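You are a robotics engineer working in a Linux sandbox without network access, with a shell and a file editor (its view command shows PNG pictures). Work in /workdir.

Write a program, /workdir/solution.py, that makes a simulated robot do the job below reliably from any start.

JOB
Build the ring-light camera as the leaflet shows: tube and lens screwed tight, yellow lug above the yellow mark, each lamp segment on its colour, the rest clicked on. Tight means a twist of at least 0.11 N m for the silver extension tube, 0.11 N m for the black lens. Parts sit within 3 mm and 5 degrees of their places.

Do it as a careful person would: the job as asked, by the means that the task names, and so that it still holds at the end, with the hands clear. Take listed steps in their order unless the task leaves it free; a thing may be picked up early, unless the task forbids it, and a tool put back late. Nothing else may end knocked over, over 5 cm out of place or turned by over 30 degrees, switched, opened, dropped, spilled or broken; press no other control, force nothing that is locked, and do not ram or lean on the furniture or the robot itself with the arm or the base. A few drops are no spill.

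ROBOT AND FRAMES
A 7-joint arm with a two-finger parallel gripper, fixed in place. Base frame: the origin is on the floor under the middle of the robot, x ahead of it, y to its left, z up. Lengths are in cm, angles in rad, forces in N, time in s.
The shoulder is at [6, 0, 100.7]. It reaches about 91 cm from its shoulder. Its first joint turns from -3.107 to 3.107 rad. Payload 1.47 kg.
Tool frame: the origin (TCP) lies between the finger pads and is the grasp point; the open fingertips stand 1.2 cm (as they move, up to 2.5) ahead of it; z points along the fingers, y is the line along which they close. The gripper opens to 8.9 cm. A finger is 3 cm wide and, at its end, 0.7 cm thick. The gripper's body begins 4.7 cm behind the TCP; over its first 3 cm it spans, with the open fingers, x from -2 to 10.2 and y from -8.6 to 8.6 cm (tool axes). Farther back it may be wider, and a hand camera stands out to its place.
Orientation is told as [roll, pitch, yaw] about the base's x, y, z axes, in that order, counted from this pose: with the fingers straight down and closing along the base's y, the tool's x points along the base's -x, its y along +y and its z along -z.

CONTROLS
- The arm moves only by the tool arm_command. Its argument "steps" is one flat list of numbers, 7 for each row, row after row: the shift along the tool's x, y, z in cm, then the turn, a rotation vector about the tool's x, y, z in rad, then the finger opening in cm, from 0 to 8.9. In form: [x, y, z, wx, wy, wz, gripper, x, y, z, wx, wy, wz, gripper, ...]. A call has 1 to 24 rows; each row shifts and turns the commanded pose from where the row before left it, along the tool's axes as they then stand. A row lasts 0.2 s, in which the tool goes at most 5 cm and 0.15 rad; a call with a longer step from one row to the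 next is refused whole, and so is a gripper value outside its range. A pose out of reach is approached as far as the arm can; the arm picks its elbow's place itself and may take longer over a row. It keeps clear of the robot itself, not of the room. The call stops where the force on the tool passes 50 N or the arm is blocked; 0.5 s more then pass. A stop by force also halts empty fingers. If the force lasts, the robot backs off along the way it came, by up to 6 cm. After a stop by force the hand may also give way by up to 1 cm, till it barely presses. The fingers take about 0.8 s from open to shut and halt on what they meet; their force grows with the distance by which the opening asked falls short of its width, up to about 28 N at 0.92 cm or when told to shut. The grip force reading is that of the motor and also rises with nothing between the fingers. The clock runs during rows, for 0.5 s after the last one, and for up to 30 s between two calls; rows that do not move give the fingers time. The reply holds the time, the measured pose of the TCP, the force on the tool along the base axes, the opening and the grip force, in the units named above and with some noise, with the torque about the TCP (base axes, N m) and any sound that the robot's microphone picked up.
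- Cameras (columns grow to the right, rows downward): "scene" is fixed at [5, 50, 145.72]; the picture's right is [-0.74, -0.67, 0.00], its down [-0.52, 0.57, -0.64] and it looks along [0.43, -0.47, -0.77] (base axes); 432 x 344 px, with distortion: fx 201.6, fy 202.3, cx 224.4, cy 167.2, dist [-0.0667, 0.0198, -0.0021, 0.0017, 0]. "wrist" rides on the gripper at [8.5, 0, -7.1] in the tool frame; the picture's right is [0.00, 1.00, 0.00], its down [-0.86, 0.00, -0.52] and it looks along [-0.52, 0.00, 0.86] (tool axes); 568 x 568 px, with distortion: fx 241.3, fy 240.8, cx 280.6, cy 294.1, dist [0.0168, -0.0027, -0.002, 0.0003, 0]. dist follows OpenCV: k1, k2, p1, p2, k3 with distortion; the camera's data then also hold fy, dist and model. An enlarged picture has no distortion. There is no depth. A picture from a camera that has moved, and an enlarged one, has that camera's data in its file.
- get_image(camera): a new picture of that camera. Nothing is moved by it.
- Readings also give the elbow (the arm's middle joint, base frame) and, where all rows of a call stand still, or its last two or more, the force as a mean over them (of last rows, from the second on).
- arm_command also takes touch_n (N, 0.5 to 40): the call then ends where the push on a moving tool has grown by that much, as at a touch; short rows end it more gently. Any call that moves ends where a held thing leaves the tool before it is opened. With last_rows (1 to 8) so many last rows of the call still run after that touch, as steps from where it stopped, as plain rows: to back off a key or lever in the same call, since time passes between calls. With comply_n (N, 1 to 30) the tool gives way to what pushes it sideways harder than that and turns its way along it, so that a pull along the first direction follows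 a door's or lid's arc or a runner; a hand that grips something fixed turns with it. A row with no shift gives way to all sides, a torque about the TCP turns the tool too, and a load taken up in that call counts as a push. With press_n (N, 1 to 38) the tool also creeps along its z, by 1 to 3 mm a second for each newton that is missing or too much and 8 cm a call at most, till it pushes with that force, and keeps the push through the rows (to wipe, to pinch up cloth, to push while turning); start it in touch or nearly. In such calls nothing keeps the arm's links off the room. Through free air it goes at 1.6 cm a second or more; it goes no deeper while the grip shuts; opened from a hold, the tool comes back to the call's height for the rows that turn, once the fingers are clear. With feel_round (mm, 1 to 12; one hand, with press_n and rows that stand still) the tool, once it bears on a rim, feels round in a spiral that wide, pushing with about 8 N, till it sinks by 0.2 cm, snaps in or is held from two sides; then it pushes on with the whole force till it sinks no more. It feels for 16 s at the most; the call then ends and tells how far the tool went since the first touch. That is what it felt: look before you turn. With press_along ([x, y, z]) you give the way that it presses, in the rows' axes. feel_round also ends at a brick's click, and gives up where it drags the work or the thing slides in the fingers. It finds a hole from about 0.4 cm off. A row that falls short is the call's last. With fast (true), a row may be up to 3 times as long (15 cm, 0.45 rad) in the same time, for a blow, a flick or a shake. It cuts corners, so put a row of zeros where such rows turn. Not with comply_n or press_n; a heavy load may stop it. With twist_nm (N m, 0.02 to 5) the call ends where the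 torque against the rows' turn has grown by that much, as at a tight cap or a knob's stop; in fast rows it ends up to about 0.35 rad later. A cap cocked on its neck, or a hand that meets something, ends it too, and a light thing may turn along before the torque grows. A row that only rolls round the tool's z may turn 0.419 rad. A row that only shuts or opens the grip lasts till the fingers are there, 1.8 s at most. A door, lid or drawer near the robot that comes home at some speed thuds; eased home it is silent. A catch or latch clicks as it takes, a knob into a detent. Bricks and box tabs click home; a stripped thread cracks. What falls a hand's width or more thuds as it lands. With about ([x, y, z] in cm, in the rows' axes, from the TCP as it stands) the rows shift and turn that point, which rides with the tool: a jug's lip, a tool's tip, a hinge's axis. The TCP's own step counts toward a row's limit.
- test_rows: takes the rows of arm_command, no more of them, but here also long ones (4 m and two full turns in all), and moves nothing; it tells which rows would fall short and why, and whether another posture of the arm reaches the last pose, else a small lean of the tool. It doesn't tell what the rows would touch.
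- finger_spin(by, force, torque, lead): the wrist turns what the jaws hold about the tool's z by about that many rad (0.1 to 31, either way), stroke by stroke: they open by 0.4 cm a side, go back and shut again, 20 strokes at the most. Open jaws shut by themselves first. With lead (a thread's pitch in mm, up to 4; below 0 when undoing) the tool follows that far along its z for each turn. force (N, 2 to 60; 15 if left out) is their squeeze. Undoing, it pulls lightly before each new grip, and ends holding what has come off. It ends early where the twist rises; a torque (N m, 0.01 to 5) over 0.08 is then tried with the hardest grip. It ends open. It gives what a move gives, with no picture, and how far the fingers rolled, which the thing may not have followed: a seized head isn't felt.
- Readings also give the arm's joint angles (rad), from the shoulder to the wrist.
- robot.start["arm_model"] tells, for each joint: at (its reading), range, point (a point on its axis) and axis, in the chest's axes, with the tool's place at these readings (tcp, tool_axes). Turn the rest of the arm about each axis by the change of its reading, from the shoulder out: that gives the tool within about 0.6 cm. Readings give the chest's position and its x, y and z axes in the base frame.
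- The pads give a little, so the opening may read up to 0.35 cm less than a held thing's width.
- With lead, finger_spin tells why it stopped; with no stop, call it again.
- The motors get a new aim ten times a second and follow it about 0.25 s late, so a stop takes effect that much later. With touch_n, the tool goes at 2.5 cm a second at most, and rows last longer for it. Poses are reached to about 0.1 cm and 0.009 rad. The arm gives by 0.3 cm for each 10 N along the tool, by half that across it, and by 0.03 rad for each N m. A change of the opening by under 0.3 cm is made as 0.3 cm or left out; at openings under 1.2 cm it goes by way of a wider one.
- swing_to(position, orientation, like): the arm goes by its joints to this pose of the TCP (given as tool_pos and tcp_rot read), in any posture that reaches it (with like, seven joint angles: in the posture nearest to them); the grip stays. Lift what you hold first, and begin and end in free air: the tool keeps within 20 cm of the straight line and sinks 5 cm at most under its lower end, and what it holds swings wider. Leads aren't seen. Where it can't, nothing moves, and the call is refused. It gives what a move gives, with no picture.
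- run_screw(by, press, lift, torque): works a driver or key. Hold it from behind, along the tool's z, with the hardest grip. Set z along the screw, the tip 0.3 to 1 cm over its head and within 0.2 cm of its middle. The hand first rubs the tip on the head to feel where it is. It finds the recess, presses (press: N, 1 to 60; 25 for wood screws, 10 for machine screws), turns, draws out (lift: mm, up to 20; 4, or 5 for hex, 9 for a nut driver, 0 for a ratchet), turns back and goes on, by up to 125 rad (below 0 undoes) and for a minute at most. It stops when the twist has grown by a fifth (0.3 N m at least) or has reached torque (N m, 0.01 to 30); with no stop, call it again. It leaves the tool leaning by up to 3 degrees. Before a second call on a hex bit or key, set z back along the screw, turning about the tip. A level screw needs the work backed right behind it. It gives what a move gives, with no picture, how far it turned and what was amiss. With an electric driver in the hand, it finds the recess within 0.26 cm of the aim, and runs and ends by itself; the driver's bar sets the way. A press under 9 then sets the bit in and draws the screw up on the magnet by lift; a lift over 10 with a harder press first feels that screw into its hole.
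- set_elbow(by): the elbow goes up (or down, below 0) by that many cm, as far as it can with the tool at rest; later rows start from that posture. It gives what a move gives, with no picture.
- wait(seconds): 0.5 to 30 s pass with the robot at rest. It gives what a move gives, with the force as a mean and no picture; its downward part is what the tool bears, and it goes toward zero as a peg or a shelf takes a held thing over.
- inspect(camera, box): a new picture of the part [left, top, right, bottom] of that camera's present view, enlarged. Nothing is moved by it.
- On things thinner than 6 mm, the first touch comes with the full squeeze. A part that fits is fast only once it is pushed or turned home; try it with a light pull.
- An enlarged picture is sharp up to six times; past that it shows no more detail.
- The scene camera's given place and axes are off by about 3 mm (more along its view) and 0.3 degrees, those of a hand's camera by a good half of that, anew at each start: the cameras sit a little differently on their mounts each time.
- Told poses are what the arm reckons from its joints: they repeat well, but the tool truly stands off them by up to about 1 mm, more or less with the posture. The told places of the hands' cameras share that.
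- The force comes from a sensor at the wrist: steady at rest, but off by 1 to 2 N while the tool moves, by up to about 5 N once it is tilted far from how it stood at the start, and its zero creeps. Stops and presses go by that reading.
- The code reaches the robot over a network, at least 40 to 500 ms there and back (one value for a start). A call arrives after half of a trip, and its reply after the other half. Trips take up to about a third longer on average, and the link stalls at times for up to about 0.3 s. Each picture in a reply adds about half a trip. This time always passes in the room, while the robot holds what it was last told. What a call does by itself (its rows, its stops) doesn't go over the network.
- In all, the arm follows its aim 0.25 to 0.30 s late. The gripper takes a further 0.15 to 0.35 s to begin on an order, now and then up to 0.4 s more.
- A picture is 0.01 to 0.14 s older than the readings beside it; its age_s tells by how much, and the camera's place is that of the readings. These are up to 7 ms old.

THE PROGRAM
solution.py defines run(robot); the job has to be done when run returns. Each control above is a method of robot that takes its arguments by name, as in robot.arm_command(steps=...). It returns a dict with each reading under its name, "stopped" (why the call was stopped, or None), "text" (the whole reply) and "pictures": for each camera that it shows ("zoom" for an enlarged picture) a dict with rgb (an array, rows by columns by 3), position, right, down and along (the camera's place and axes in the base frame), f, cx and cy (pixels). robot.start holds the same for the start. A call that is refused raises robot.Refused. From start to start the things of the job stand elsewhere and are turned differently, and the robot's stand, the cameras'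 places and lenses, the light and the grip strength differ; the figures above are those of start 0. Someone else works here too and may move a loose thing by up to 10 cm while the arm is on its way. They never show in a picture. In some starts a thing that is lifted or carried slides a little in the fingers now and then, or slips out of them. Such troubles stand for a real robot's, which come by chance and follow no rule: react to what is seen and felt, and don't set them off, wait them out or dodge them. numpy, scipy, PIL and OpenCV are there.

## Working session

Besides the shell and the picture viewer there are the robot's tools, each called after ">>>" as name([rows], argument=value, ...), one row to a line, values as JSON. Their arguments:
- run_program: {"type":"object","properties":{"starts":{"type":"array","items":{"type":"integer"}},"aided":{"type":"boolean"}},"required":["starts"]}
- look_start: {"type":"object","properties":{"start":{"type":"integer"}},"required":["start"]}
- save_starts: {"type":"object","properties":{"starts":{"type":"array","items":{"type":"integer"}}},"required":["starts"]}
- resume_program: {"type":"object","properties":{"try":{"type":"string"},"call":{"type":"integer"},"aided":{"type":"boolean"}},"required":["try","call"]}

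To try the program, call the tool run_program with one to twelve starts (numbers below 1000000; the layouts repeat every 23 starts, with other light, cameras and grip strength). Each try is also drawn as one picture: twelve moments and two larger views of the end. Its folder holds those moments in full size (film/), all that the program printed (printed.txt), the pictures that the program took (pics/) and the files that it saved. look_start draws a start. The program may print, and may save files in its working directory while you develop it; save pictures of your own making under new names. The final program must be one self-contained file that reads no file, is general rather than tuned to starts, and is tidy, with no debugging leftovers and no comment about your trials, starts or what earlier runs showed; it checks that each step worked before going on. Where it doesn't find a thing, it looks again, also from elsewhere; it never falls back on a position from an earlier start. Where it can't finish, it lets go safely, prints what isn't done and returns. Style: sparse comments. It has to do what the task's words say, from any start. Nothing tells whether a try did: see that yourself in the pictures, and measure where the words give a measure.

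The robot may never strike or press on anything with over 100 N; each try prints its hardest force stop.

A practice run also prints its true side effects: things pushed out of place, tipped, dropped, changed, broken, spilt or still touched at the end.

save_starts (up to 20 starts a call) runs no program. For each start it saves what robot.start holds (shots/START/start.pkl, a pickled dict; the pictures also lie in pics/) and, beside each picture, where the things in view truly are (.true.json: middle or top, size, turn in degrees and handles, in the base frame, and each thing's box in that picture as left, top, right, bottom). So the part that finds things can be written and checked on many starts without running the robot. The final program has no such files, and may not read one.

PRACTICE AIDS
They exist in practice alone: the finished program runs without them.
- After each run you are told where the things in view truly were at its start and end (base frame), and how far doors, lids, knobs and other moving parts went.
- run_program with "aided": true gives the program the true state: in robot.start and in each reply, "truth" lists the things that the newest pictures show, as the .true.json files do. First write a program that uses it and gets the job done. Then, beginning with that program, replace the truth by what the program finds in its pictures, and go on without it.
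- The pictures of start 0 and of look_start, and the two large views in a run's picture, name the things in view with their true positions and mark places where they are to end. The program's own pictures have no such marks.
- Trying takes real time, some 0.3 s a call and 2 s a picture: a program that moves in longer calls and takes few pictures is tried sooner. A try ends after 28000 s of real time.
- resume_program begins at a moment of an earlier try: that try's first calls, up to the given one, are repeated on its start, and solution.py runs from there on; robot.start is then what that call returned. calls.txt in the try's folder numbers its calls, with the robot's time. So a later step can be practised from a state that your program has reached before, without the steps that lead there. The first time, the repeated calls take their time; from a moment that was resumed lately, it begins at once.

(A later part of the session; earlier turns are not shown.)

View /tmp/a.png

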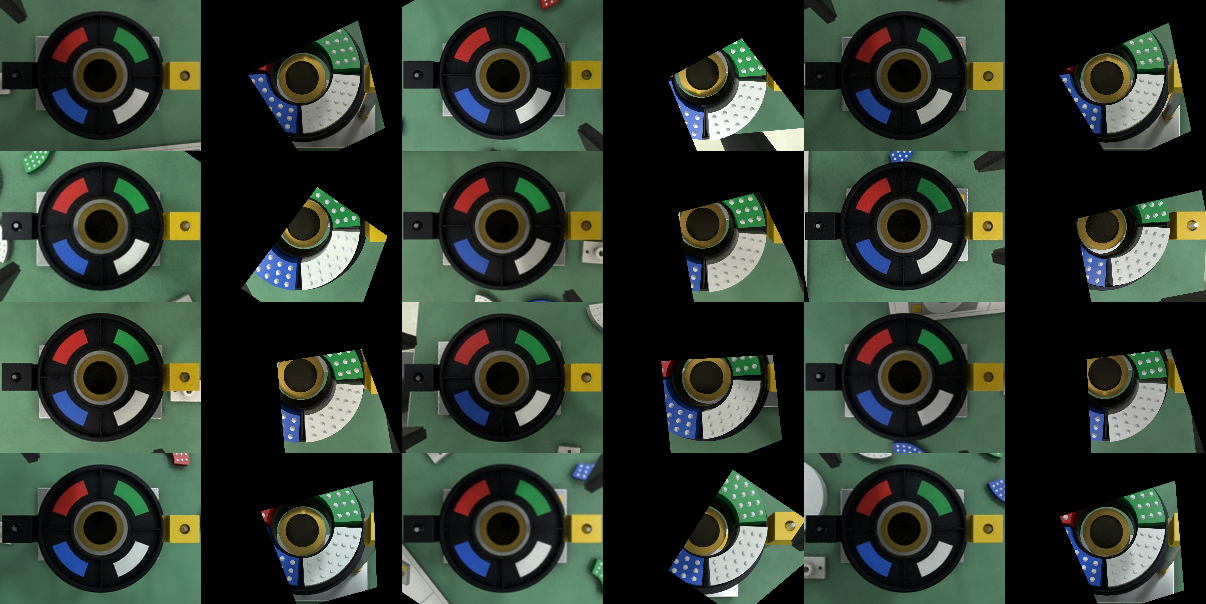

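>>> run_program(starts=[108,109,110,111,112,113,114,115,116,117,118,119])

```text
start 108: the program ran to its end; ended at 1103 s after 710 calls; force stops 0; side effects: none; picture: runs/055_start108/film.png
truly, at the start (base frame, cm): camera base middle [58.4, 13.8, 75.4], turned 150.0 degrees; ring housing middle [82.9, 3.3, 74.6], turned -52.0 degrees; white lamp segment middle [45.7, 9.9, 74.5], turned 44.0 degrees; blue lamp segment middle [74.4, 17.3, 74.5], turned -98.0 degrees; red lamp segment middle [81.5, -14.8, 74.5], turned 54.0 degrees; green lamp segment middle [66.1, -12.9, 74.5], turned -128.0 degrees; blue camera middle [19.6, 30.7, 76.2], turned 159.0 degrees; silver extension tube middle [27.7, 40.7, 75.2], turned 121.0 degrees; black lens middle [59.8, 35.9, 76.3], turned -136.0 degrees; brass-rimmed filter middle [14.6, 39.2, 74.6], turned 120.0 degrees; pillar middle [47.4, 34.0, 80.9], turned -45.0 degrees; pillar middle [51.0, 30.5, 80.9], turned -45.0 degrees; white diffuser ring middle [34.4, 50.6, 74.8], turned -63.0 degrees
truly, at the end (base frame, cm): camera base middle [58.4, 13.8, 75.4], turned 150.0 degrees; ring housing middle [58.4, 13.9, 87.2], turned 151.0 degrees; blue camera middle [58.4, 13.8, 78.0], turned 60.0 degrees; brass-rimmed filter middle [58.4, 13.8, 86.4], turned 31.0 degrees; pillar middle [51.6, 17.7, 81.9], turned -90.0 degrees; pillar middle [65.2, 10.0, 81.9], turned -30.0 degrees; white diffuser ring middle [58.4, 13.9, 87.8], turned -123.0 degrees
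camera: fitted
fitting the extension tube: it slipped out of the fingers
extension tube: tightened to 0.21 N m
extension tube: fitted
lens: tightened to 0.18 N m
lens: fitted
filter: fitted
first pillar: fitted
second pillar: fitted
fitting the ring housing: the ring housing is not where it was
ring housing: fitted
white lamp segment: fitted
blue lamp segment: fitted
red lamp segment: fitted
green lamp segment: fitted
diffuser: fitted
The ring-light camera is built.

start 109: the program ran to its end; ended at 969 s after 683 calls; force stops 0; side effects: none; picture: runs/055_start109/film.png
truly, at the start (base frame, cm): camera base middle [67.4, 29.1, 75.4], turned 129.0 degrees; ring housing middle [85.9, 10.8, 74.6], turned -31.0 degrees; white lamp segment middle [84.1, -10.3, 74.5], turned -138.0 degrees; blue lamp segment middle [63.8, -6.6, 74.5], turned -175.0 degrees; red lamp segment middle [53.8, 19.4, 74.5], turned -45.0 degrees; green lamp segment middle [68.6, 3.7, 74.5], turned 119.0 degrees; blue camera middle [52.7, 26.7, 76.2], turned -74.0 degrees; silver extension tube middle [35.8, 19.7, 75.2], turned -163.0 degrees; black lens middle [40.7, 27.9, 76.3], turned -13.0 degrees; brass-rimmed filter middle [45.4, 12.0, 74.6], turned -89.0 degrees; pillar middle [47.4, 41.1, 80.9], turned -45.0 degrees; pillar middle [51.0, 37.6, 80.9], turned -45.0 degrees; white diffuser ring middle [33.0, 47.6, 74.8], turned -168.0 degrees
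truly, at the end (base frame, cm): camera base middle [64.6, 27.8, 75.4], turned 128.0 degrees; ring housing middle [64.5, 27.9, 87.2], turned 128.0 degrees; blue camera middle [64.6, 27.9, 78.0], turned -52.0 degrees; brass-rimmed filter middle [64.6, 27.9, 86.4], turned -111.0 degrees; pillar middle [59.7, 34.0, 81.9], turned -112.0 degrees; pillar middle [69.4, 21.7, 81.9], turned -52.0 degrees; white diffuser ring middle [64.5, 27.9, 87.8], turned 109.0 degrees
camera: fitted
extension tube: tightened to 0.56 N m
extension tube: fitted
lens: tightened to 0.19 N m
lens: fitted
filter: fitted
first pillar: fitted
second pillar: fitted
ring housing: fitted
white lamp segment: fitted
blue lamp segment: fitted
red lamp segment: fitted
green lamp segment: fitted
diffuser: fitted
The ring-light camera is built.

start 110: the program ran to its end; ended at 1007 s after 718 calls; force stops 0; side effects: none; picture: runs/055_start110/film.png
truly, at the start (base frame, cm): camera base middle [71.1, 18.9, 75.4], turned -34.0 degrees; ring housing middle [88.2, -3.6, 74.6], turned -67.0 degrees; white lamp segment middle [65.5, -7.1, 74.5], turned 33.0 degrees; blue lamp segment middle [52.9, 17.2, 74.5], turned 131.0 degrees; red lamp segment middle [79.1, -15.9, 74.5], turned -155.0 degrees; green lamp segment middle [63.5, 7.9, 74.5], turned 83.0 degrees; blue camera middle [63.1, 39.5, 76.2], turned -152.0 degrees; silver extension tube middle [61.9, 49.3, 75.2], turned 143.0 degrees; black lens middle [42.2, 40.5, 76.3], turned -130.0 degrees; brass-rimmed filter middle [32.8, 48.8, 74.6], turned 106.0 degrees; pillar middle [51.0, 37.5, 80.9], turned -45.0 degrees; pillar middle [54.5, 34.0, 80.9], turned -45.0 degrees; white diffuser ring middle [40.5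, 26.5, 74.8], turned -127.0 degrees
truly, at the end (base frame, cm): camera base middle [66.3, 21.4, 75.4], turned -36.0 degrees; ring housing middle [66.3, 21.4, 87.2], turned -35.0 degrees; blue camera middle [66.3, 21.4, 78.0], turned 144.0 degrees; silver extension tube middle [66.3, 21.4, 81.0], turned 140.0 degrees; black lens middle [66.3, 21.4, 84.1], turned -135.0 degrees; brass-rimmed filter middle [66.3, 21.4, 86.4], turned 70.0 degrees; pillar middle [60.0, 25.9, 81.9], turned -96.0 degrees; pillar middle [72.7, 16.9, 81.9], turned -38.0 degrees; white diffuser ring middle [66.3, 21.4, 87.8], turned 167.0 degrees
camera: fitted
extension tube: tightened to 0.18 N m
extension tube: fitted
lens: tightened to 0.20 N m
lens: fitted
filter: fitted
first pillar: fitted
second pillar: fitted
ring housing: fitted
white lamp segment: fitted
blue lamp segment: fitted
red lamp segment: fitted
green lamp segment: fitted
diffuser: fitted
The ring-light camera is built.

start 111: the program ran to its end; ended at 1121 s after 685 calls; force stops 0; side effects: none; picture: runs/055_start111/film.png
truly, at the start (base frame, cm): camera base middle [70.2, -15.0, 75.4], turned -99.0 degrees; ring housing middle [71.3, -40.6, 74.6], turned -87.0 degrees; white lamp segment middle [59.2, -34.4, 74.5], turned 172.0 degrees; blue lamp segment middle [50.7, -21.3, 74.5], turned 91.0 degrees; red lamp segment middle [48.0, -34.2, 74.5], turned -131.0 degrees; green lamp segment middle [58.8, -44.6, 74.5], turned 87.0 degrees; blue camera middle [47.8, -3.9, 76.2], turned -56.0 degrees; silver extension tube middle [56.9, -1.2, 75.2], turned -58.0 degrees; black lens middle [68.7, 29.9, 76.3], turned 96.0 degrees; brass-rimmed filter middle [62.6, 20.4, 74.6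], turned 76.0 degrees; pillar middle [67.6, 5.5, 80.9], turned -90.0 degrees; pillar middle [67.6, 0.5, 80.9], turned -90.0 degrees; white diffuser ring middle [87.9, 10.2, 74.8], turned -162.0 degrees
truly, at the end (base frame, cm): camera base middle [68.7, -15.0, 75.4], turned -99.0 degrees; ring housing middle [68.7, -15.0, 87.2], turned -99.0 degrees; blue camera middle [68.7, -14.9, 78.0], turned -99.0 degrees; brass-rimmed filter middle [68.7, -14.9, 86.4], turned 8.0 degrees; pillar middle [69.9, -7.2, 81.9], turned -39.0 degrees; pillar middle [67.5, -22.7, 81.9], turned 142.0 degrees; white diffuser ring middle [68.7, -15.0, 87.8], turned -18.0 degrees
camera: fitted
extension tube: tightened to 0.20 N m
extension tube: fitted
lens: tightened to 0.19 N m
lens: fitted
filter: fitted
first pillar: fitted
second pillar: fitted
ring housing: fitted
white lamp segment: fitted
blue lamp segment: fitted
red lamp segment: fitted
green lamp segment: fitted
diffuser: fitted
The ring-light camera is built.

start 112: the program ran to its end; ended at 869 s after 627 calls; force stops 0; side effects: none; picture: runs/055_start112/film.png
truly, at the start (base frame, cm): camera base middle [58.7, 22.5, 75.4], turned -139.0 degrees; ring housing middle [91.0, 1.3, 74.6], turned -151.0 degrees; white lamp segment middle [73.8, 8.8, 74.5], turned -175.0 degrees; blue lamp segment middle [74.9, 18.3, 74.5], turned 48.0 degrees; red lamp segment middle [59.2, -6.6, 74.5], turned 121.0 degrees; green lamp segment middle [71.4, -10.6, 74.5], turned -57.0 degrees; blue camera middle [58.6, 5.8, 76.2], turned -13.0 degrees; silver extension tube middle [38.9, 26.8, 75.2], turned 117.0 degrees; black lens middle [31.6, 29.8, 76.3], turned 76.0 degrees; brass-rimmed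 filter middle [47.7, 47.2, 74.6], turned 80.0 degrees; pillar middle [47.4, 34.0, 80.9], turned -45.0 degrees; pillar middle [51.0, 30.5, 80.9], turned -45.0 degrees; white diffuser ring middle [27.2, 41.3, 74.8], turned 135.0 degrees; leaflet middle [75.9, 38.0, 87.3], turned -45.0 degrees
truly, at the end (base frame, cm): camera base middle [58.7, 22.5, 75.4], turned -139.0 degrees; ring housing middle [58.7, 22.5, 87.2], turned -139.0 degrees; blue camera middle [58.7, 22.5, 78.0], turned 41.0 degrees; brass-rimmed filter middle [58.7, 22.5, 86.4], turned 31.0 degrees; pillar middle [52.9, 17.4, 81.9], turned -79.0 degrees; pillar middle [64.6, 27.7, 81.9], turned -139.0 degrees; white diffuser ring middle [58.7, 22.5, 87.8], turned 117.0 degrees
camera: fitted
extension tube: tightened to 0.20 N m
extension tube: fitted
lens: tightened to 0.19 N m
lens: fitted
filter: fitted
first pillar: fitted
second pillar: fitted
ring housing: fitted
white lamp segment: fitted
blue lamp segment: fitted
red lamp segment: fitted
green lamp segment: fitted
diffuser: fitted
The ring-light camera is built.

start 113: the program ran to its end; ended at 842 s after 598 calls; force stops 0; side effects: none; picture: runs/055_start113/film.png
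truly, at the start (base frame, cm): camera base middle [52.6, 0.7, 75.4], turned -89.0 degrees; ring housing middle [54.8, -27.1, 74.6], turned -84.0 degrees; white lamp segment middle [30.9, -1.8, 74.5], turned 97.0 degrees; blue lamp segment middle [49.4, -43.3, 74.5], turned -5.0 degrees; red lamp segment middle [37.5, -16.2, 74.5], turned 53.0 degrees; green lamp segment middle [41.4, -34.2, 74.5], turned -145.0 degrees; blue camera middle [62.2, 18.7, 76.2], turned -77.0 degrees; silver extension tube middle [39.4, 0.2, 75.2], turned 121.0 degrees; black lens middle [35.9, 13.2, 76.3], turned 105.0 degrees; brass-rimmed filter middle [35.1, 44.4, 74.6], turned 172.0 degrees; pillar middle [52.6, 20.5, 80.9], turned -90.0 degrees; pillar middle [52.6, 15.5, 80.9], turned -90.0 degrees; white diffuser ring middle [56.7, 35.1, 74.8], turned -128.0 degrees
truly, at the end (base frame, cm): camera base middle [52.6, 0.7, 75.4], turned -89.0 degrees; ring housing middle [52.5, 0.7, 87.2], turned -90.0 degrees; blue camera middle [52.5, 0.7, 78.0], turned -89.0 degrees; brass-rimmed filter middle [52.5, 0.7, 86.4], turned 113.0 degrees; pillar middle [52.6, -7.1, 81.9], turned -180.0 degrees; pillar middle [52.5, 8.5, 81.9], turned -89.0 degrees; white diffuser ring middle [52.5, 0.7, 87.8], turned -96.0 degrees; leaflet middle [77.9, -5.6, 87.3], turned -94.0 degrees
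camera: fitted
extension tube: tightened to 0.19 N m
extension tube: fitted
lens: tightened to 0.19 N m
lens: fitted
filter: fitted
first pillar: fitted
second pillar: fitted
ring housing: fitted
white lamp segment: fitted
blue lamp segment: fitted
red lamp segment: fitted
green lamp segment: fitted
diffuser: fitted
The ring-light camera is built.

start 114: the program ran to its end; ended at 1118 s after 766 calls; force stops 0; side effects: none; picture: runs/055_start114/film.png
truly, at the start (base frame, cm): camera base middle [63.9, 39.6, 75.4], turned -46.0 degrees; ring housing middle [89.4, 16.7, 74.6], turned -137.0 degrees; white lamp segment middle [57.5, 4.2, 74.5], turned -130.0 degrees; blue lamp segment middle [51.9, 34.0, 74.5], turned 22.0 degrees; red lamp segment middle [75.3, 1.6, 74.5], turned 135.0 degrees; green lamp segment middle [68.4, 16.4, 74.5], turned 55.0 degrees; blue camera middle [54.9, 53.9, 76.2], turned -69.0 degrees; silver extension tube middle [58.7, 29.5, 75.2], turned -19.0 degrees; black lens middle [41.0, 41.8, 76.3], turned -4.0 degrees; brass-rimmed filter middle [31.8, 38.1, 74.6], turned 131.0 degrees; pillar middle [43.9, 51.7, 80.9], turned -45.0 degrees; pillar middle [47.4, 48.2, 80.9], turned -45.0 degrees; white diffuser ring middle [32.4, 61.7, 74.8], turned -105.0 degrees
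truly, at the end (base frame, cm): camera base middle [59.1, 36.3, 75.4], turned -47.0 degrees; ring housing middle [59.1, 36.3, 87.2], turned -47.0 degrees; blue camera middle [59.1, 36.3, 78.0], turned -137.0 degrees; silver extension tube middle [59.1, 36.3, 81.0], turned -50.0 degrees; black lens middle [59.1, 36.3, 84.1], turned 46.0 degrees; brass-rimmed filter middle [59.1, 36.3, 86.4], turned 84.0 degrees; pillar middle [53.7, 42.0, 81.9], turned -107.0 degrees; pillar middle [64.4, 30.6, 81.9], turned -167.0 degrees; white diffuser ring middle [59.1, 36.3, 87.8], turned 178.0 degrees
drawing the base near: the extension tube is not where it was
camera: fitted
extension tube: tightened to 0.19 N m
extension tube: fitted
lens: tightened to 0.17 N m
lens: fitted
filter: fitted
first pillar: fitted
second pillar: fitted
ring housing: fitted
white lamp segment: fitted
blue lamp segment: fitted
red lamp segment: fitted
green lamp segment: fitted
diffuser: fitted
The ring-light camera is built.

start 115: the program ran to its end; ended at 880 s after 620 calls; force stops 0; side effects: none; picture: runs/055_start115/film.png
truly, at the start (base frame, cm): camera base middle [56.8, 19.3, 75.4], turned -35.0 degrees; ring housing middle [80.1, 7.4, 74.6], turned -48.0 degrees; white lamp segment middle [46.9, 10.8, 74.5], turned -107.0 degrees; blue lamp segment middle [63.9, -4.2, 74.5], turned -7.0 degrees; red lamp segment middle [80.0, -11.5, 74.5], turned -140.0 degrees; green lamp segment middle [73.9, -2.3, 74.5], turned 41.0 degrees; blue camera middle [29.5, 33.2, 76.2], turned 69.0 degrees; silver extension tube middle [24.4, 50.7, 75.2], turned 24.0 degrees; black lens middle [37.8, 29.9, 76.3], turned 2.0 degrees; brass-rimmed filter middle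 [31.6, 25.7, 74.6], turned -41.0 degrees; pillar middle [43.9, 37.6, 80.9], turned -45.0 degrees; pillar middle [47.4, 34.0, 80.9], turned -45.0 degrees; white diffuser ring middle [52.4, 52.9, 74.8], turned 88.0 degrees
truly, at the end (base frame, cm): camera base middle [56.8, 19.3, 75.4], turned -35.0 degrees; ring housing middle [56.8, 19.3, 87.2], turned -35.0 degrees; blue camera middle [56.8, 19.3, 78.0], turned 55.0 degrees; brass-rimmed filter middle [56.8, 19.3, 86.4], turned -76.0 degrees; pillar middle [50.4, 23.8, 81.9], turned -95.0 degrees; pillar middle [63.2, 14.8, 81.9], turned -35.0 degrees; white diffuser ring middle [56.8, 19.3, 87.8], turned 88.0 degrees
camera: fitted
extension tube: tightened to 0.20 N m
extension tube: fitted
lens: tightened to 0.19 N m
lens: fitted
filter: fitted
first pillar: fitted
second pillar: fitted
ring housing: fitted
white lamp segment: fitted
blue lamp segment: fitted
red lamp segment: fitted
green lamp segment: fitted
diffuser: fitted
The ring-light camera is built.

start 116: the program ran to its end; ended at 1100 s after 652 calls; force stops 0; side effects: none; picture: runs/055_start116/film.png
truly, at the start (base frame, cm): camera base middle [26.2, 32.1, 75.4], turned -148.0 degrees; ring housing middle [83.7, 7.0, 74.6], turned 163.0 degrees; white lamp segment middle [52.9, -5.4, 74.5], turned 147.0 degrees; blue lamp segment middle [46.1, 17.9, 74.5], turned -134.0 degrees; red lamp segment middle [43.2, 9.3, 74.5], turned -137.0 degrees; green lamp segment middle [62.7, 0.7, 74.5], turned 56.0 degrees; blue camera middle [56.5, 20.8, 76.2], turned -88.0 degrees; silver extension tube middle [50.0, 11.2, 75.2], turned 97.0 degrees; black lens middle [17.2, 42.2, 76.3], turned -41.0 degrees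; brass-rimmed filter middle [37.1, 17.1, 74.6], turned -154.0 degrees; pillar middle [43.9, 37.6, 80.9], turned -45.0 degrees; pillar middle [47.4, 34.0, 80.9], turned -45.0 degrees; white diffuser ring middle [34.9, 55.3, 74.8], turned -49.0 degrees
truly, at the end (base frame, cm): camera base middle [26.2, 32.1, 75.4], turned -148.0 degrees; ring housing middle [26.1, 32.0, 87.2], turned -148.0 degrees; blue camera middle [26.2, 32.0, 78.0], turned -59.0 degrees; brass-rimmed filter middle [26.2, 32.0, 86.4], turned -123.0 degrees; pillar middle [19.5, 28.0, 81.9], turned -28.0 degrees; pillar middle [32.8, 36.1, 81.9], turned 31.0 degrees; white diffuser ring middle [26.1, 32.0, 87.8], turned -49.0 degrees
camera: fitted
extension tube: tightened to 0.19 N m
extension tube: fitted
lens: tightened to 0.22 N m
lens: fitted
filter: fitted
first pillar: fitted
second pillar: fitted
ring housing: fitted
white lamp segment: fitted
blue lamp segment: fitted
red lamp segment: fitted
green lamp segment: fitted
diffuser: fitted
The ring-light camera is built.

start 117: the program ran to its end; ended at 1185 s after 673 calls; force stops 0; side effects: none; picture: runs/055_start117/film.png
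truly, at the start (base frame, cm): camera base middle [57.1, 35.8, 75.4], turned 38.0 degrees; ring housing middle [80.8, 14.5, 74.6], turned -43.0 degrees; white lamp segment middle [44.7, 23.0, 74.5], turned 37.0 degrees; blue lamp segment middle [58.8, 12.2, 74.5], turned 71.0 degrees; red lamp segment middle [70.0, 30.8, 74.5], turned 175.0 degrees; green lamp segment middle [69.3, 3.0, 74.5], turned 153.0 degrees; blue camera middle [20.8, 52.8, 76.2], turned 78.0 degrees; silver extension tube middle [39.0, 37.7, 75.2], turned 1.0 degrees; black lens middle [27.0, 74.1, 76.3], turned 23.0 degrees; brass-rimmed filter middle [54.6, 53.5, 74.6], turned 111.0 degrees; pillar middle [43.9, 51.7, 80.9], turned -45.0 degrees; pillar middle [47.4, 48.2, 80.9], turned -45.0 degrees; white diffuser ring middle [34.0, 59.9, 74.8], turned -24.0 degrees
truly, at the end (base frame, cm): camera base middle [57.1, 35.8, 75.4], turned 38.0 degrees; ring housing middle [57.1, 35.8, 87.2], turned 38.0 degrees; blue camera middle [57.1, 35.8, 78.0], turned 38.0 degrees; brass-rimmed filter middle [57.1, 35.8, 86.4], turned 59.0 degrees; pillar middle [51.0, 31.0, 81.9], turned -52.0 degrees; pillar middle [63.2, 40.6, 81.9], turned -112.0 degrees; white diffuser ring middle [57.1, 35.8, 87.8], turned -105.0 degrees
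camera: fitted
extension tube: tightened to 0.19 N m
extension tube: fitted
lens: tightened to 0.20 N m
lens: fitted
filter: fitted
first pillar: fitted
second pillar: fitted
ring housing: fitted
white lamp segment: fitted
blue lamp segment: fitted
red lamp segment: fitted
green lamp segment: fitted
diffuser: fitted
The ring-light camera is built.

start 118: the program ran to its end; ended at 1105 s after 645 calls; force stops 0; side effects: none; picture: runs/055_start118/film.png
truly, at the start (base frame, cm): camera base middle [52.3, 4.2, 75.4], turned -83.0 degrees; ring housing middle [50.7, -15.4, 74.6], turned 174.0 degrees; white lamp segment middle [43.9, -28.2, 74.5], turned -93.0 degrees; blue lamp segment middle [52.3, -36.7, 74.5], turned 59.0 degrees; red lamp segment middle [65.1, 5.6, 74.5], turned 160.0 degrees; green lamp segment middle [37.6, 5.2, 74.5], turned 127.0 degrees; blue camera middle [47.7, 26.7, 76.2], turned -109.0 degrees; silver extension tube middle [37.1, 15.5, 75.2], turned -114.0 degrees; black lens middle [41.2, 24.3, 76.3], turned 170.0 degrees; brass-rimmed filter middle [46.2, 45.4, 74.6], turned -59.0 degrees; pillar middle [57.6, 25.5, 80.9], turned -90.0 degrees; pillar middle [57.6, 20.5, 80.9], turned -90.0 degrees; white diffuser ring middle [59.6, 45.2, 74.8], turned 124.0 degrees
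truly, at the end (base frame, cm): camera base middle [52.3, 4.2, 75.4], turned -83.0 degrees; ring housing middle [52.3, 4.2, 87.2], turned -83.0 degrees; blue camera middle [52.3, 4.2, 78.0], turned 97.0 degrees; brass-rimmed filter middle [52.3, 4.2, 86.4], turned -111.0 degrees; pillar middle [51.3, 12.0, 81.9], turned -53.0 degrees; pillar middle [53.3, -3.5, 81.9], turned 157.0 degrees; white diffuser ring middle [52.3, 4.2, 87.8], turned 69.0 degrees; leaflet middle [82.0, 1.3, 87.3], turned -98.0 degrees
camera: fitted
fitting the extension tube: the extension tube is not where it was
extension tube: tightened to 0.18 N m
extension tube: fitted
lens: tightened to 0.18 N m
lens: fitted
filter: fitted
first pillar: fitted
second pillar: fitted
ring housing: fitted
white lamp segment: fitted
blue lamp segment: fitted
red lamp segment: fitted
green lamp segment: fitted
diffuser: fitted
The ring-light camera is built.

start 119: the program ran to its end; ended at 877 s after 603 calls; force stops 0; side effects: none; picture: runs/055_start119/film.png
truly, at the start (base frame, cm): camera base middle [56.3, 30.0, 75.4], turned 128.0 degrees; ring housing middle [79.6, 12.0, 74.6], turned 76.0 degrees; white lamp segment middle [71.2, -4.1, 74.5], turned -7.0 degrees; blue lamp segment middle [46.0, 23.1, 74.5], turned 67.0 degrees; red lamp segment middle [60.9, 3.6, 74.5], turned -113.0 degrees; green lamp segment middle [48.1, 11.6, 74.5], turned 112.0 degrees; blue camera middle [37.3, 32.4, 76.2], turned 24.0 degrees; silver extension tube middle [26.2, 32.2, 75.2], turned 9.0 degrees; black lens middle [39.2, 20.2, 76.3], turned 141.0 degrees; brass-rimmed filter middle [19.0, 67.3, 74.6], turned 157.0 degrees; pillar middle [40.4, 48.2, 80.9], turned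 -45.0 degrees; pillar middle [43.9, 44.6, 80.9], turned -45.0 degrees; white diffuser ring middle [9.5, 57.5, 74.8], turned -42.0 degrees
truly, at the end (base frame, cm): camera base middle [56.3, 30.0, 75.4], turned 128.0 degrees; ring housing middle [56.3, 30.0, 87.2], turned 128.0 degrees; blue camera middle [56.3, 30.0, 78.0], turned 38.0 degrees; black lens middle [56.3, 30.0, 84.1], turned 153.0 degrees; brass-rimmed filter middle [56.3, 30.0, 86.4], turned 104.0 degrees; pillar middle [51.5, 36.1, 81.9], turned 8.0 degrees; pillar middle [61.1, 23.8, 81.9], turned -172.0 degrees; white diffuser ring middle [56.3, 30.0, 87.8], turned -154.0 degrees
camera: fitted
extension tube: tightened to 0.21 N m
extension tube: fitted
lens: tightened to 0.20 N m
lens: fitted
filter: fitted
first pillar: fitted
second pillar: fitted
ring housing: fitted
white lamp segment: fitted
blue lamp segment: fitted
red lamp segment: fitted
green lamp segment: fitted
diffuser: fitted
The ring-light camera is built.
```

```bash
cd /workdir/runs/055_start109; ls; head -c 1200 calls.txt; echo; grep -n -i "crack\|thud\|pop\|snap\|click" calls.txt | cut -c1-220 | head -20; ls pics | wc -l; ls pics | grep png | tr '\n' ' ' | cut -c1-3000
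```

```text
calls.txt
film
film.png
pics
printed.txt
solution.py
1 0.8 s arm_command
2 3.1 s swing_to
3 5.4 s swing_to
4 6.2 s arm_command
5 6.3 s inspect
6 7.8 s swing_to
7 8.6 s arm_command
8 8.7 s inspect
9 10.4 s swing_to
10 11.2 s arm_command
11 11.3 s inspect
12 13.6 s swing_to
13 15.2 s arm_command
14 15.3 s inspect
15 37.3 s swing_to
16 38.9 s arm_command
17 39.0 s inspect
18 44.2 s swing_to
19 45.0 s arm_command
20 45.1 s inspect
21 47.7 s swing_to
22 48.5 s arm_command
23 48.6 s inspect
24 51.1 s swing_to
25 52.0 s arm_command
26 52.0 s inspect
27 54.6 s swing_to
28 55.4 s arm_command
29 55.5 s inspect
30 59.8 s swing_to
31 60.6 s arm_command
32 60.7 s inspect
33 66.0 s arm_command
34 67.4 s swing_to
35 68.2 s arm_command
36 68.3 s inspect
37 70.2 s arm_command
38 72.8 s arm_command
39 74.8 s arm_command
40 76.2 s arm_command
41 77.3 s swing_to
42 78.1 s arm_command
43 78.2 s inspect
44 80.0 s arm_command
45 82.0 s arm_command
46 83.4 s arm_command
47 84.6 s arm_command
48 85.6 s arm_command
49 87.6 s swing_to
50 89.2 s arm_command
51 90.0 s arm_command
52 90.1 s inspect
53 92.9 s arm_command
54 94.5 s swing_to
55 95.4 s arm_command
56 95.4 s inspect
57 97.4 s arm_command
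58 99.0 s arm_command
59 101.4 s arm_command
60 104.8 s arm_comm
184
000_scene.png 000_wrist.png 006_zoom.png 009_zoom.png 013_zoom.png 016_zoom.png 020_zoom.png 024_zoom.png 027_zoom.png 031_zoom.png 034_zoom.png 038_zoom.png 043_zoom.png 052_zoom.png 063_zoom.png 068_zoom.png 082_zoom.png 085_zoom.png 090_zoom.png 100_zoom.png 102_zoom.png 119_zoom.png 132_zoom.png 135_zoom.png 140_zoom.png 149_zoom.png 151_zoom.png 239_zoom.png 242_zoom.png 247_zoom.png 256_zoom.png 258_zoom.png 340_zoom.png 343_zoom.png 347_zoom.png 357_zoom.png 359_zoom.png 380_zoom.png 391_zoom.png 395_zoom.png 399_zoom.png 410_zoom.png 412_zoom.png 438_zoom.png 441_zoom.png 445_zoom.png 453_zoom.png 455_zoom.png 473_zoom.png 476_zoom.png 481_zoom.png 491_zoom.png 499_zoom.png 504_zoom.png 513_zoom.png 515_zoom.png 524_zoom.png 527_zoom.png 531_zoom.png 535_zoom.png 544_zoom.png 552_zoom.png 557_zoom.png 566_zoom.png 568_zoom.png 580_zoom.png 583_zoom.png 587_zoom.png 597_zoom.png 599_zoom.png 611_zoom.png 614_zoom.png 618_zoom.png 628_zoom.png 630_zoom.png 639_zoom.png 642_zoom.png 646_zoom.png 654_zoom.png 656_zoom.png 666_zoom.png 669_zoom.png 673_zoom.png 675_zoom.png 677_zoom.png 679_zoom.png 681_zoom.png 686_zoom.png 697_zoom.png 699_zoom.png 720_zoom.png 733_zoom.png 
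```

```bash
cd /workdir; cat src/e_arm.py; cat dev/debug.py; cat dev/x2.py | head -30
```

```text
# ---------------------------------------------------------------- the arm

SHOULDER = np.array([6.0, 0.0, 100.7])
LINKS = np.array([[0, 0, 0], [0, 0, 0], [0, 0, 0], [5.25, 0, 29.3], [-7.75, 0, 34.25], [0, 0, 0], [-7.6, 0, 0]])
HAND_LENGTH = 24.68
UPPER_ARM, FOREARM, WRIST_OFFSET = length(LINKS[[3, 4, 6]])
JOINT_STIFFNESS = np.array([1500, 1500, 1000, 1000, 1000, 800, 800]) * 100.0
LEAST_SPARE, ROLL_LIMIT = 0.7, 2.85
STILL = np.zeros(6)


def posture(tool):
    """Elbow-up joint angles for a tool pose, and the reach that is left over."""
    z = tool[:3, 2]
    upper_bend, fore_bend = np.arctan2(np.abs(LINKS[3:5, 0]), LINKS[3:5, 2])
    fore = unit((tool[:3, 3] - SHOULDER) * [1, 1, 0])
    for _ in range(5):
        out = unit(fore - (fore @ z) * z)
        wrist = tool[:3, 3] - HAND_LENGTH * z - WRIST_OFFSET * out - SHOULDER
        span = np.clip(length(wrist), 8, UPPER_ARM + FOREARM - 1e-3)
        q1 = np.arctan2(wrist[1], wrist[0])
        q2 = (np.arctan2(np.hypot(*wrist[:2]), wrist[2]) - upper_bend
              - np.arccos((span ** 2 + UPPER_ARM ** 2 - FOREARM ** 2) / (2 * span * UPPER_ARM)))
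        q4 = np.arccos((span ** 2 - UPPER_ARM ** 2 - FOREARM ** 2) / (2 * UPPER_ARM * FOREARM)) + upper_bend + fore_bend
        fore = np.array([np.cos(q1) * np.sin(q2 + q4), np.sin(q1) * np.sin(q2 + q4), np.cos(q2 + q4)])
    elbow_axis, wrist_axis = np.array([-np.sin(q1), np.cos(q1), 0]), unit(np.cross(fore, z))
    q5 = np.arctan2(np.cross(elbow_axis, wrist_axis) @ fore, elbow_axis @ wrist_axis)
    q7 = np.arctan2(-out @ tool[:3, 1], out @ tool[:3, 0])
    return np.array([q1, q2, 0, q4, q5, np.arccos(fore @ z), q7]), UPPER_ARM + FOREARM - length(wrist)


def joint_frames(angles):
    """The frames of the seven joints, then that of the tool."""
    frames, pose = [], frame(SHOULDER)
    for i, (link, angle) in enumerate(zip(LINKS, angles)):
        pose = pose @ frame(link, rotation(angle * np.eye(3)[2 - i % 2]))
        frames.append(pose)
    return frames + [pose @ flat(0, 0, HAND_LENGTH, PI)]


def compliance(angles):
    """How the tool gives (cm, rad) under a load (N, N cm) at the TCP, in base axes."""
    *joints, tool = joint_frames(angles)
    axes = np.array([joint[:3, 2 - i % 2] for i, joint in enumerate(joints)])
    jacobian = np.hstack([np.cross(axes, [tool[:3, 3] - joint[:3, 3] for joint in joints]), axes]).T
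    give = np.diag([0.015] * 3 + [0.0003] * 3)
    give[:3, :3] += 0.015 * np.outer(tool[:3, 2], tool[:3, 2])
    return give + jacobian / JOINT_STIFFNESS @ jacobian.T


def fingertip(opening):
    """How far the fingertips stand ahead of the TCP."""
    return np.sqrt(5.5 ** 2 - (opening / 2 - 0.9) ** 2) - 3.0


@lru_cache(maxsize=64)
def hand_shape(opening, with_camera=True):
    tip, half = fingertip(opening), opening / 2
    boxes = [Box(-2.3, 3, -5.3, 5.3, -8, -4.5), Box(-5.8, 3.8, -5.2, 5.2, -20, -7.9)]
    for side in (-1, 1):
        boxes += [Box(-1.55, 1.55, side * (half - 0.03), side * (half + 0.75), tip - 1.2, tip + 0.03),
                  Box(-1.55, 1.55, side * (half - 0.03), side * (half + 1.45), tip - 4.4, tip - 1.05),
                  Box(-1.6, 1.6, side * min(half, 3), side * (half + 3), -5, tip - 3.9),
                  Box(-0.8, 0.8, side * half, side * (5.4 + 0.72 * half), -9, tip - 5.3)]
    return Shape(boxes + [Box(3, 10.7, -1.3, 1.3, -13, -6.4)] * with_camera)


def tool_axes(heading, lean=0.0):
    """Fingers down, the camera's side towards the heading, the fingers leaning that way too."""
    return rotation((0, 0, heading + PI)) @ DOWNWARD @ rotation((0, lean, 0))


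def bearing(point):
    return np.arctan2(point[1] - SHOULDER[1], point[0] - SHOULDER[0])


def reach_to(points):
    return length((points - SHOULDER)[..., :2])


def within_reach(tool):
    inward = -level(bearing(tool[:3, 3]))
    poses = (shifted(tool, distance * inward) for distance in np.arange(0, 60, 0.2))
    return next((pose for pose in poses if posture(pose)[1] > LEAST_SPARE), tool)


class Setback(Exception):
    """Something that another attempt may get past."""


class Misfit(Setback):
    """A part has to be taken up and placed anew."""


class Lost(Exception):
    """Something that ends the job."""


class Arm:
    def __init__(self, robot):
        self.robot = robot
        self.grip = 8.9
        self.least_opening = 0.0
        self.snaps = self.pops = 0
        self.rest_load = np.zeros(6)
        self.read(robot.start)

    def read(self, reply):
        self.pose = frame(reply["tool_pos"], Rotation.from_euler("xyz", reply["tcp_rot"]).as_matrix() @ DOWNWARD)
        self.angles = np.array(reply["joint angles"])
        self.opening = reply["opening"]
        force = reply.get("mean force", reply["force"])
        self.load = np.r_[force, 100 * np.array(reply["wrist_torque"])] - self.rest_load
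        self.snaps += str(reply.get("heard")).count("snap")
        self.pops += str(reply.get("heard")).count("pop")
        if self.least_opening and self.opening < self.least_opening:
            self.least_opening = 0.0
            raise Setback("it slipped out of the fingers")
        return reply["stopped"]

    def rows(self, rows, **options):
        steps = [float(value) for row in rows for value in (*row, self.grip)]
        return self.read(self.robot.arm_command(steps=steps, **options))

    def tare(self):
        self.rows([STILL] * 3)
        self.rest_load, self.load = self.rest_load + self.load, np.zeros(6)

    def fingers(self, opening):
        self.grip = opening
        self.rows([STILL] * 2)

    def swing(self, goal, like=None, splits=2):
        """Go by the joints; a swing that is refused as too wide is made in halves."""
        like = posture(goal)[0] if like is None else like
        try:
            return self.read(self.robot.swing_to(
                position=goal[:3, 3].tolist(), like=like.tolist(),
                orientation=Rotation.from_matrix(goal[:3, :3] @ DOWNWARD).as_euler("xyz").tolist()))
        except self.robot.Refused:
            if not splits:
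                raise
        halfway = (self.angles + like) / 2
        return self.swing(joint_frames(halfway)[-1], halfway, splits - 1) or self.swing(goal, like, splits - 1)

    def roll(self, tcp, angle):
        """Turn the upright tool by the last joint; rows would share the turn out and make the TCP wander."""
        self.swing(frame(tcp, tool_axes(yaw_of(self.pose) - angle)), self.angles + angle * np.eye(7)[6])

    def way_to(self, goal):
        """Shift and turn to the goal, in base axes."""
        return np.r_[goal[:3, 3] - self.pose[:3, 3], rotvec(goal[:3, :3] @ self.pose[:3, :3].T)]

    def step(self, way, pace=2.5, rest=0, **options):
        shift, turn = self.pose[:3, :3].T @ way[:3], self.pose[:3, :3].T @ way[3:]
        count = int(np.clip(np.ceil(max(length(shift) / pace, length(turn) / 0.1)), 1, 24 - rest))
        rows = [np.r_[rotation(-turn * i / count) @ shift, turn] / count for i in range(count)]
        return self.rows(rows + [STILL] * rest, **options)

    def glide(self, goal, **options):
        way = self.way_to(goal)
        return self.step(way, **options) if length(way[:3]) > 0.15 or length(way[3:]) > 0.015 else None

    def rise(self, height, **options):
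        return self.step(np.r_[height * UP, 0, 0, 0], **options)

    def trim(self, goal, point=(0, 0, 0), within=0.06, tries=4):
        """Bring a point that rides with the tool over its place; the joints move in steps, so try aims close by."""
        dither = np.random.default_rng(0)
        aim, wanted = np.zeros(6), []
        for attempt in range(tries):
            way = self.way_to(goal)
            miss = carry(goal, point) - carry(self.pose, point)
            if length(miss[:2]) < within * (1 + attempt / 12) and abs(miss[2]) < 0.12 and length(way[3:]) < 0.009:
                return
            wanted.append(aim + way)
            new = np.mean(wanted, 0) + (attempt > 0) * dither.uniform(-1, 1, 6) * [0.02, 0.02, 0.07, 0.003, 0.003, 0]
            self.step(new - aim)
            aim = new

    def bear(self, force, point, advance=0.0):
        """Push straight down on a point (base frame), cancelling the sideways spring of the arm."""
        wanted = np.r_[force * UP, np.cross(point - self.pose[:3, 3], force * UP)]
        way = compliance(self.angles) @ (self.load - wanted)
        self.step(way - np.r_[advance * UP, 0, 0, 0], pace=0.2, rest=3)


def told_pose(picture):
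    axes = np.stack([picture["right"], picture["down"], picture["along"]], 1)
    return frame(picture["position"], Rotation.from_matrix(axes).as_matrix())


class Eye:
    """The camera on the hand."""

    def __init__(self, arm):
        picture = arm.robot.start["pictures"]["wrist"]
        self.arm, self.error = arm, np.eye(4)
        self.mounted = View(picture, inverse(arm.pose) @ told_pose(picture))

    def look(self, bodies=(), point=None, radius=None):
        """The whole view, or the part of it that shows a ball round the point."""
        arm, size = self.arm, np.array(self.mounted.rgb.shape[1::-1])
        arm.rows([STILL])
        box = [0, 0, *size]
        if radius:
            local = carry(inverse(arm.pose), point)
            half = int(np.clip(radius * self.mounted.scale_at(local), size.min() / 12, size.min() / 2))
            middle = np.clip(self.mounted.project(local), half, size - half).astype(int)
            box = [*(middle - half), *(middle + half)]
        picture = arm.robot.inspect(camera="wrist", box=[int(side) for side in box])["pictures"]["zoom"]
        hand = hand_shape(round(arm.opening, 1), False), arm.pose
        return View(picture, told_pose(picture) @ self.error, [hand, *bodies])


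# ---- development logging
import pickle, sys, time, traceback
np.set_printoptions(precision=2, suppress=True, linewidth=200)
_F = open('log.txt', 'w'); _S = dict(n=0, t=0, pic=0, looks=[], fits=[]); _print = print
def _log(*a): _print(f"{_S['n']:4d} {_S['t']:6.1f}", *a, file=_F, flush=True)
def print(*a):
    _log('PRINT', *a)
    if 'fitted' not in a[0] and 'tightened' not in a[0]: _print(_S['n'], *a)
_read = Arm.read
def _r(self, reply):
    st = [f.name for f in traceback.extract_stack()[:-1] if f.name not in ('rows', 'step', 'persist', 'build', 'run', '<genexpr>', '_w', '_f')][-3:]
    _S['n'] += reply is not self.robot.start; _S['t'] = reply['t']
    try: return _read(self, reply)
    finally:
        _log('  ', '.'.join(st), self.pose[:3, 3], 'W', self.load.round(0).astype(int), 'op', self.opening, 'q7 %.2f' % self.angles[6],
             ('HEARD ' + str(reply['heard'])) if reply.get('heard') else '', ('STOP ' + reply['stopped'][:110]) if reply['stopped'] else '')
Arm.read = _r
_look = Eye.look
def _l(self, *a, **k):
    v = _look(self, *a, **k); _S['n'] += 1; _S['pic'] += 1; v.no = _S['n']
    _S['looks'].append(dict(n=v.no, pose=v.pose, f=v.f, middle=v.middle, tool=self.arm.pose, opening=self.arm.opening,
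                            bodies=[(_name(s), p) for s, p in v.blockers[1:]]))
    return v
Eye.look = _l
def _name(shape): return [k for k, s in globals().items() if s is shape][0]
_hunt = hunt
def hunt(view, shape, pose, slack, roam, pivot):
    t = time.process_time(); p, q = _hunt(view, shape, pose, slack, roam, pivot); d = inverse(pivot) @ p @ inverse(pose) @ pivot
    who = traceback.extract_stack()[-2].name
    _log('FIT', who, _name(shape), p[:3, 3], '%.1f' % np.degrees(yaw_of(p)), 'd', d[:3, 3], np.degrees(rotvec(d[:3, :3])).round(1), 'q %.2f' % q, '%.1fs' % (time.process_time() - t))
    _S['fits'].append(dict(n=view.no, who=who, shape=_name(shape), start=pose, pose=p, q=q, slack=slack, roam=roam, pivot=pivot))
    return p, q
_rec = recognise
def recognise(views, part, centre):
    t = time.process_time(); p, q = _rec(views, part, centre)
    _log('REC', part.name, 'from', carry(centre, part.shape.middle), 'middle', carry(p, part.shape.middle), 'tilt %.0f q %.2f %.1fs' % (np.degrees(tilt_of(p)), q, time.process_time() - t))
    _S.setdefault('recs', []).append(dict(ns=[v.no for v in views], part=part.name, centre=centre, pose=p, q=q))
    return p, q
_fit = Builder.fit
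def _f(self, step, done):
    k, a = self.kit, self.arm
    _S.setdefault('states', {})[_S['n']] = dict(
        parts=[('arm' if p.support is a else p.support and p.support.name, p.place, p.astray) for p in k.parts], error=self.eye.error,
        mat=np.packbits(self.space.mat), clutter=np.packbits(self.space.clutter > 0), fitted=len(self.fitted), pockets=self.pockets, done=[None] * len(done),
        arm=(a.grip, a.least_opening, a.snaps, a.pops, a.rest_load), mended=self.pops_mended, taken=self.taken and (tuple(self.taken[0]), self.taken[1]))
    _log('STATE', step.part.name); return _fit(self, step, done)
Builder.fit = _f
def _wrap(cls, name, show):
    f = getattr(cls, name)
    def _w(self, *a, **k):
        r = f(self, *a, **k); _log('##', name, show(self, r, *a)); return r
    setattr(cls, name, _w)
def _at(p): return f'{p.name}@{p.pose[0, 3]:.1f},{p.pose[1, 3]:.1f},{np.degrees(yaw_of(p.pose)):.0f}'
_wrap(Worker, 'survey', lambda s, r, *a: [_at(p) for p in s.kit.on_bench()])
_wrap(Worker, 'glance', lambda s, r, *a: [_at(p) for p in r])
_wrap(Worker, 'calibrate', lambda s, r: (s.eye.error[:3, 3], 1e3 * rotvec(s.eye.error[:3, :3])))
_wrap(Builder, 'sink', lambda s, r, part, h: f'{part.name} {r} over rest {part.pose[2, 3] - h:.2f}')
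_wrap(Space, 'relocation', lambda s, r, part, *a: r[0] and 'lean %.0f -> %.0f, tilt %.0f -> %.0f at %s cost %.1f' % (
    *np.degrees(np.arcsin([(p @ inverse(r[0].hold))[2, 0] for p in (part.pose, r[1])])), np.degrees(tilt_of(part.pose)), np.degrees(tilt_of(r[1])), r[1][:2, 3], r[0].cost))
_run = run
def run(robot):
    _ins = robot.inspect
    def ins(**k):
        r = _ins(**k); _S.setdefault('truth', {})[_S['n'] + 1] = r.get('truth'); return r
    robot.inspect = ins
    try: _run(robot)
    finally:
        pickle.dump(_S, open('log.pkl', 'wb')); _print('calls', _S['n'], 't', _S['t'])
_wrap(Space, 'drag', lambda s, r, part: 'relocation lean %.0f way %s' % (np.degrees(np.arcsin(r[0][2, 0])), r[1][:2]))
_l2=Eye.look
def _ll(self,*a,**k):
    if _S['pic']==175:
        _S['pic']+=1;raise Lost('dev limit')
    return _l2(self,*a,**k)
Eye.look=_ll
```

```bash
cd /workdir/runs/055_start109; sed -n 140,232p calls.txt | awk '{printf "%s:%s:%s ", $1,$2,substr($4,1,3)}'; echo; grep -h "tightened" ../0[45]*/printed.txt ../0[45]*/log.txt 2>/dev/null | grep -o "to [0-9.]*" | sort | uniq -c
```

```text
140:213.0:swi 141:214.3:swi 142:215.6:swi 143:216.8:swi 144:218.1:swi 145:219.3:swi 146:220.6:swi 147:221.9:swi 148:223.3:arm 149:229.5:swi 150:230.7:arm 151:232.1:arm 152:233.3:arm 153:234.6:swi 154:235.9:swi 155:237.2:swi 156:238.4:swi 157:239.7:swi 158:240.9:swi 159:242.2:swi 160:243.5:swi 161:244.8:swi 162:246.0:swi 163:247.3:swi 164:248.5:swi 165:249.9:arm 166:256.1:swi 167:257.4:arm 168:258.8:arm 169:260.2:arm 170:261.5:swi 171:262.8:swi 172:264.0:swi 173:265.3:swi 174:266.6:swi 175:267.8:swi 176:269.1:swi 177:270.3:swi 178:271.6:swi 179:272.9:swi 180:274.1:swi 181:275.4:swi 182:277.0:arm 183:283.2:swi 184:284.4:arm 185:285.8:arm 186:287.2:arm 187:288.5:swi 188:289.8:swi 189:291.1:swi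 190:292.3:swi 191:293.6:swi 192:294.9:swi 193:296.1:swi 194:297.4:swi 195:298.6:swi 196:299.9:swi 197:301.1:swi 198:302.8:arm 199:304.0:arm 200:305.2:arm 201:306.4:arm 202:307.9:arm 203:309.3:arm 204:310.5:arm 205:311.5:arm 206:312.3:arm 207:312.4:ins 208:316.1:swi 209:316.9:arm 210:317.1:ins 211:319.4:arm 212:321.1:swi 213:321.9:arm 214:322.0:ins 215:325.0:arm 216:327.4:arm 217:328.9:arm 218:330.4:arm 219:331.6:swi 220:334.3:swi 221:335.1:arm 222:335.2:ins 223:336.2:arm 224:336.3:ins 225:339.6:arm 226:340.9:arm 227:342.6:arm 228:344.3:arm 229:347.8:swi 230:349.0:arm 231:350.4:arm 232:351.6:arm 
      4 to 0.17
     30 to 0.18
     54 to 0.19
     26 to 0.20
      2 to 0.21
      2 to 0.22
      1 to 0.32
      1 to 0.40
      1 to 0.41
      1 to 0.53
      1 to 0.56
      1 to 0.58
```

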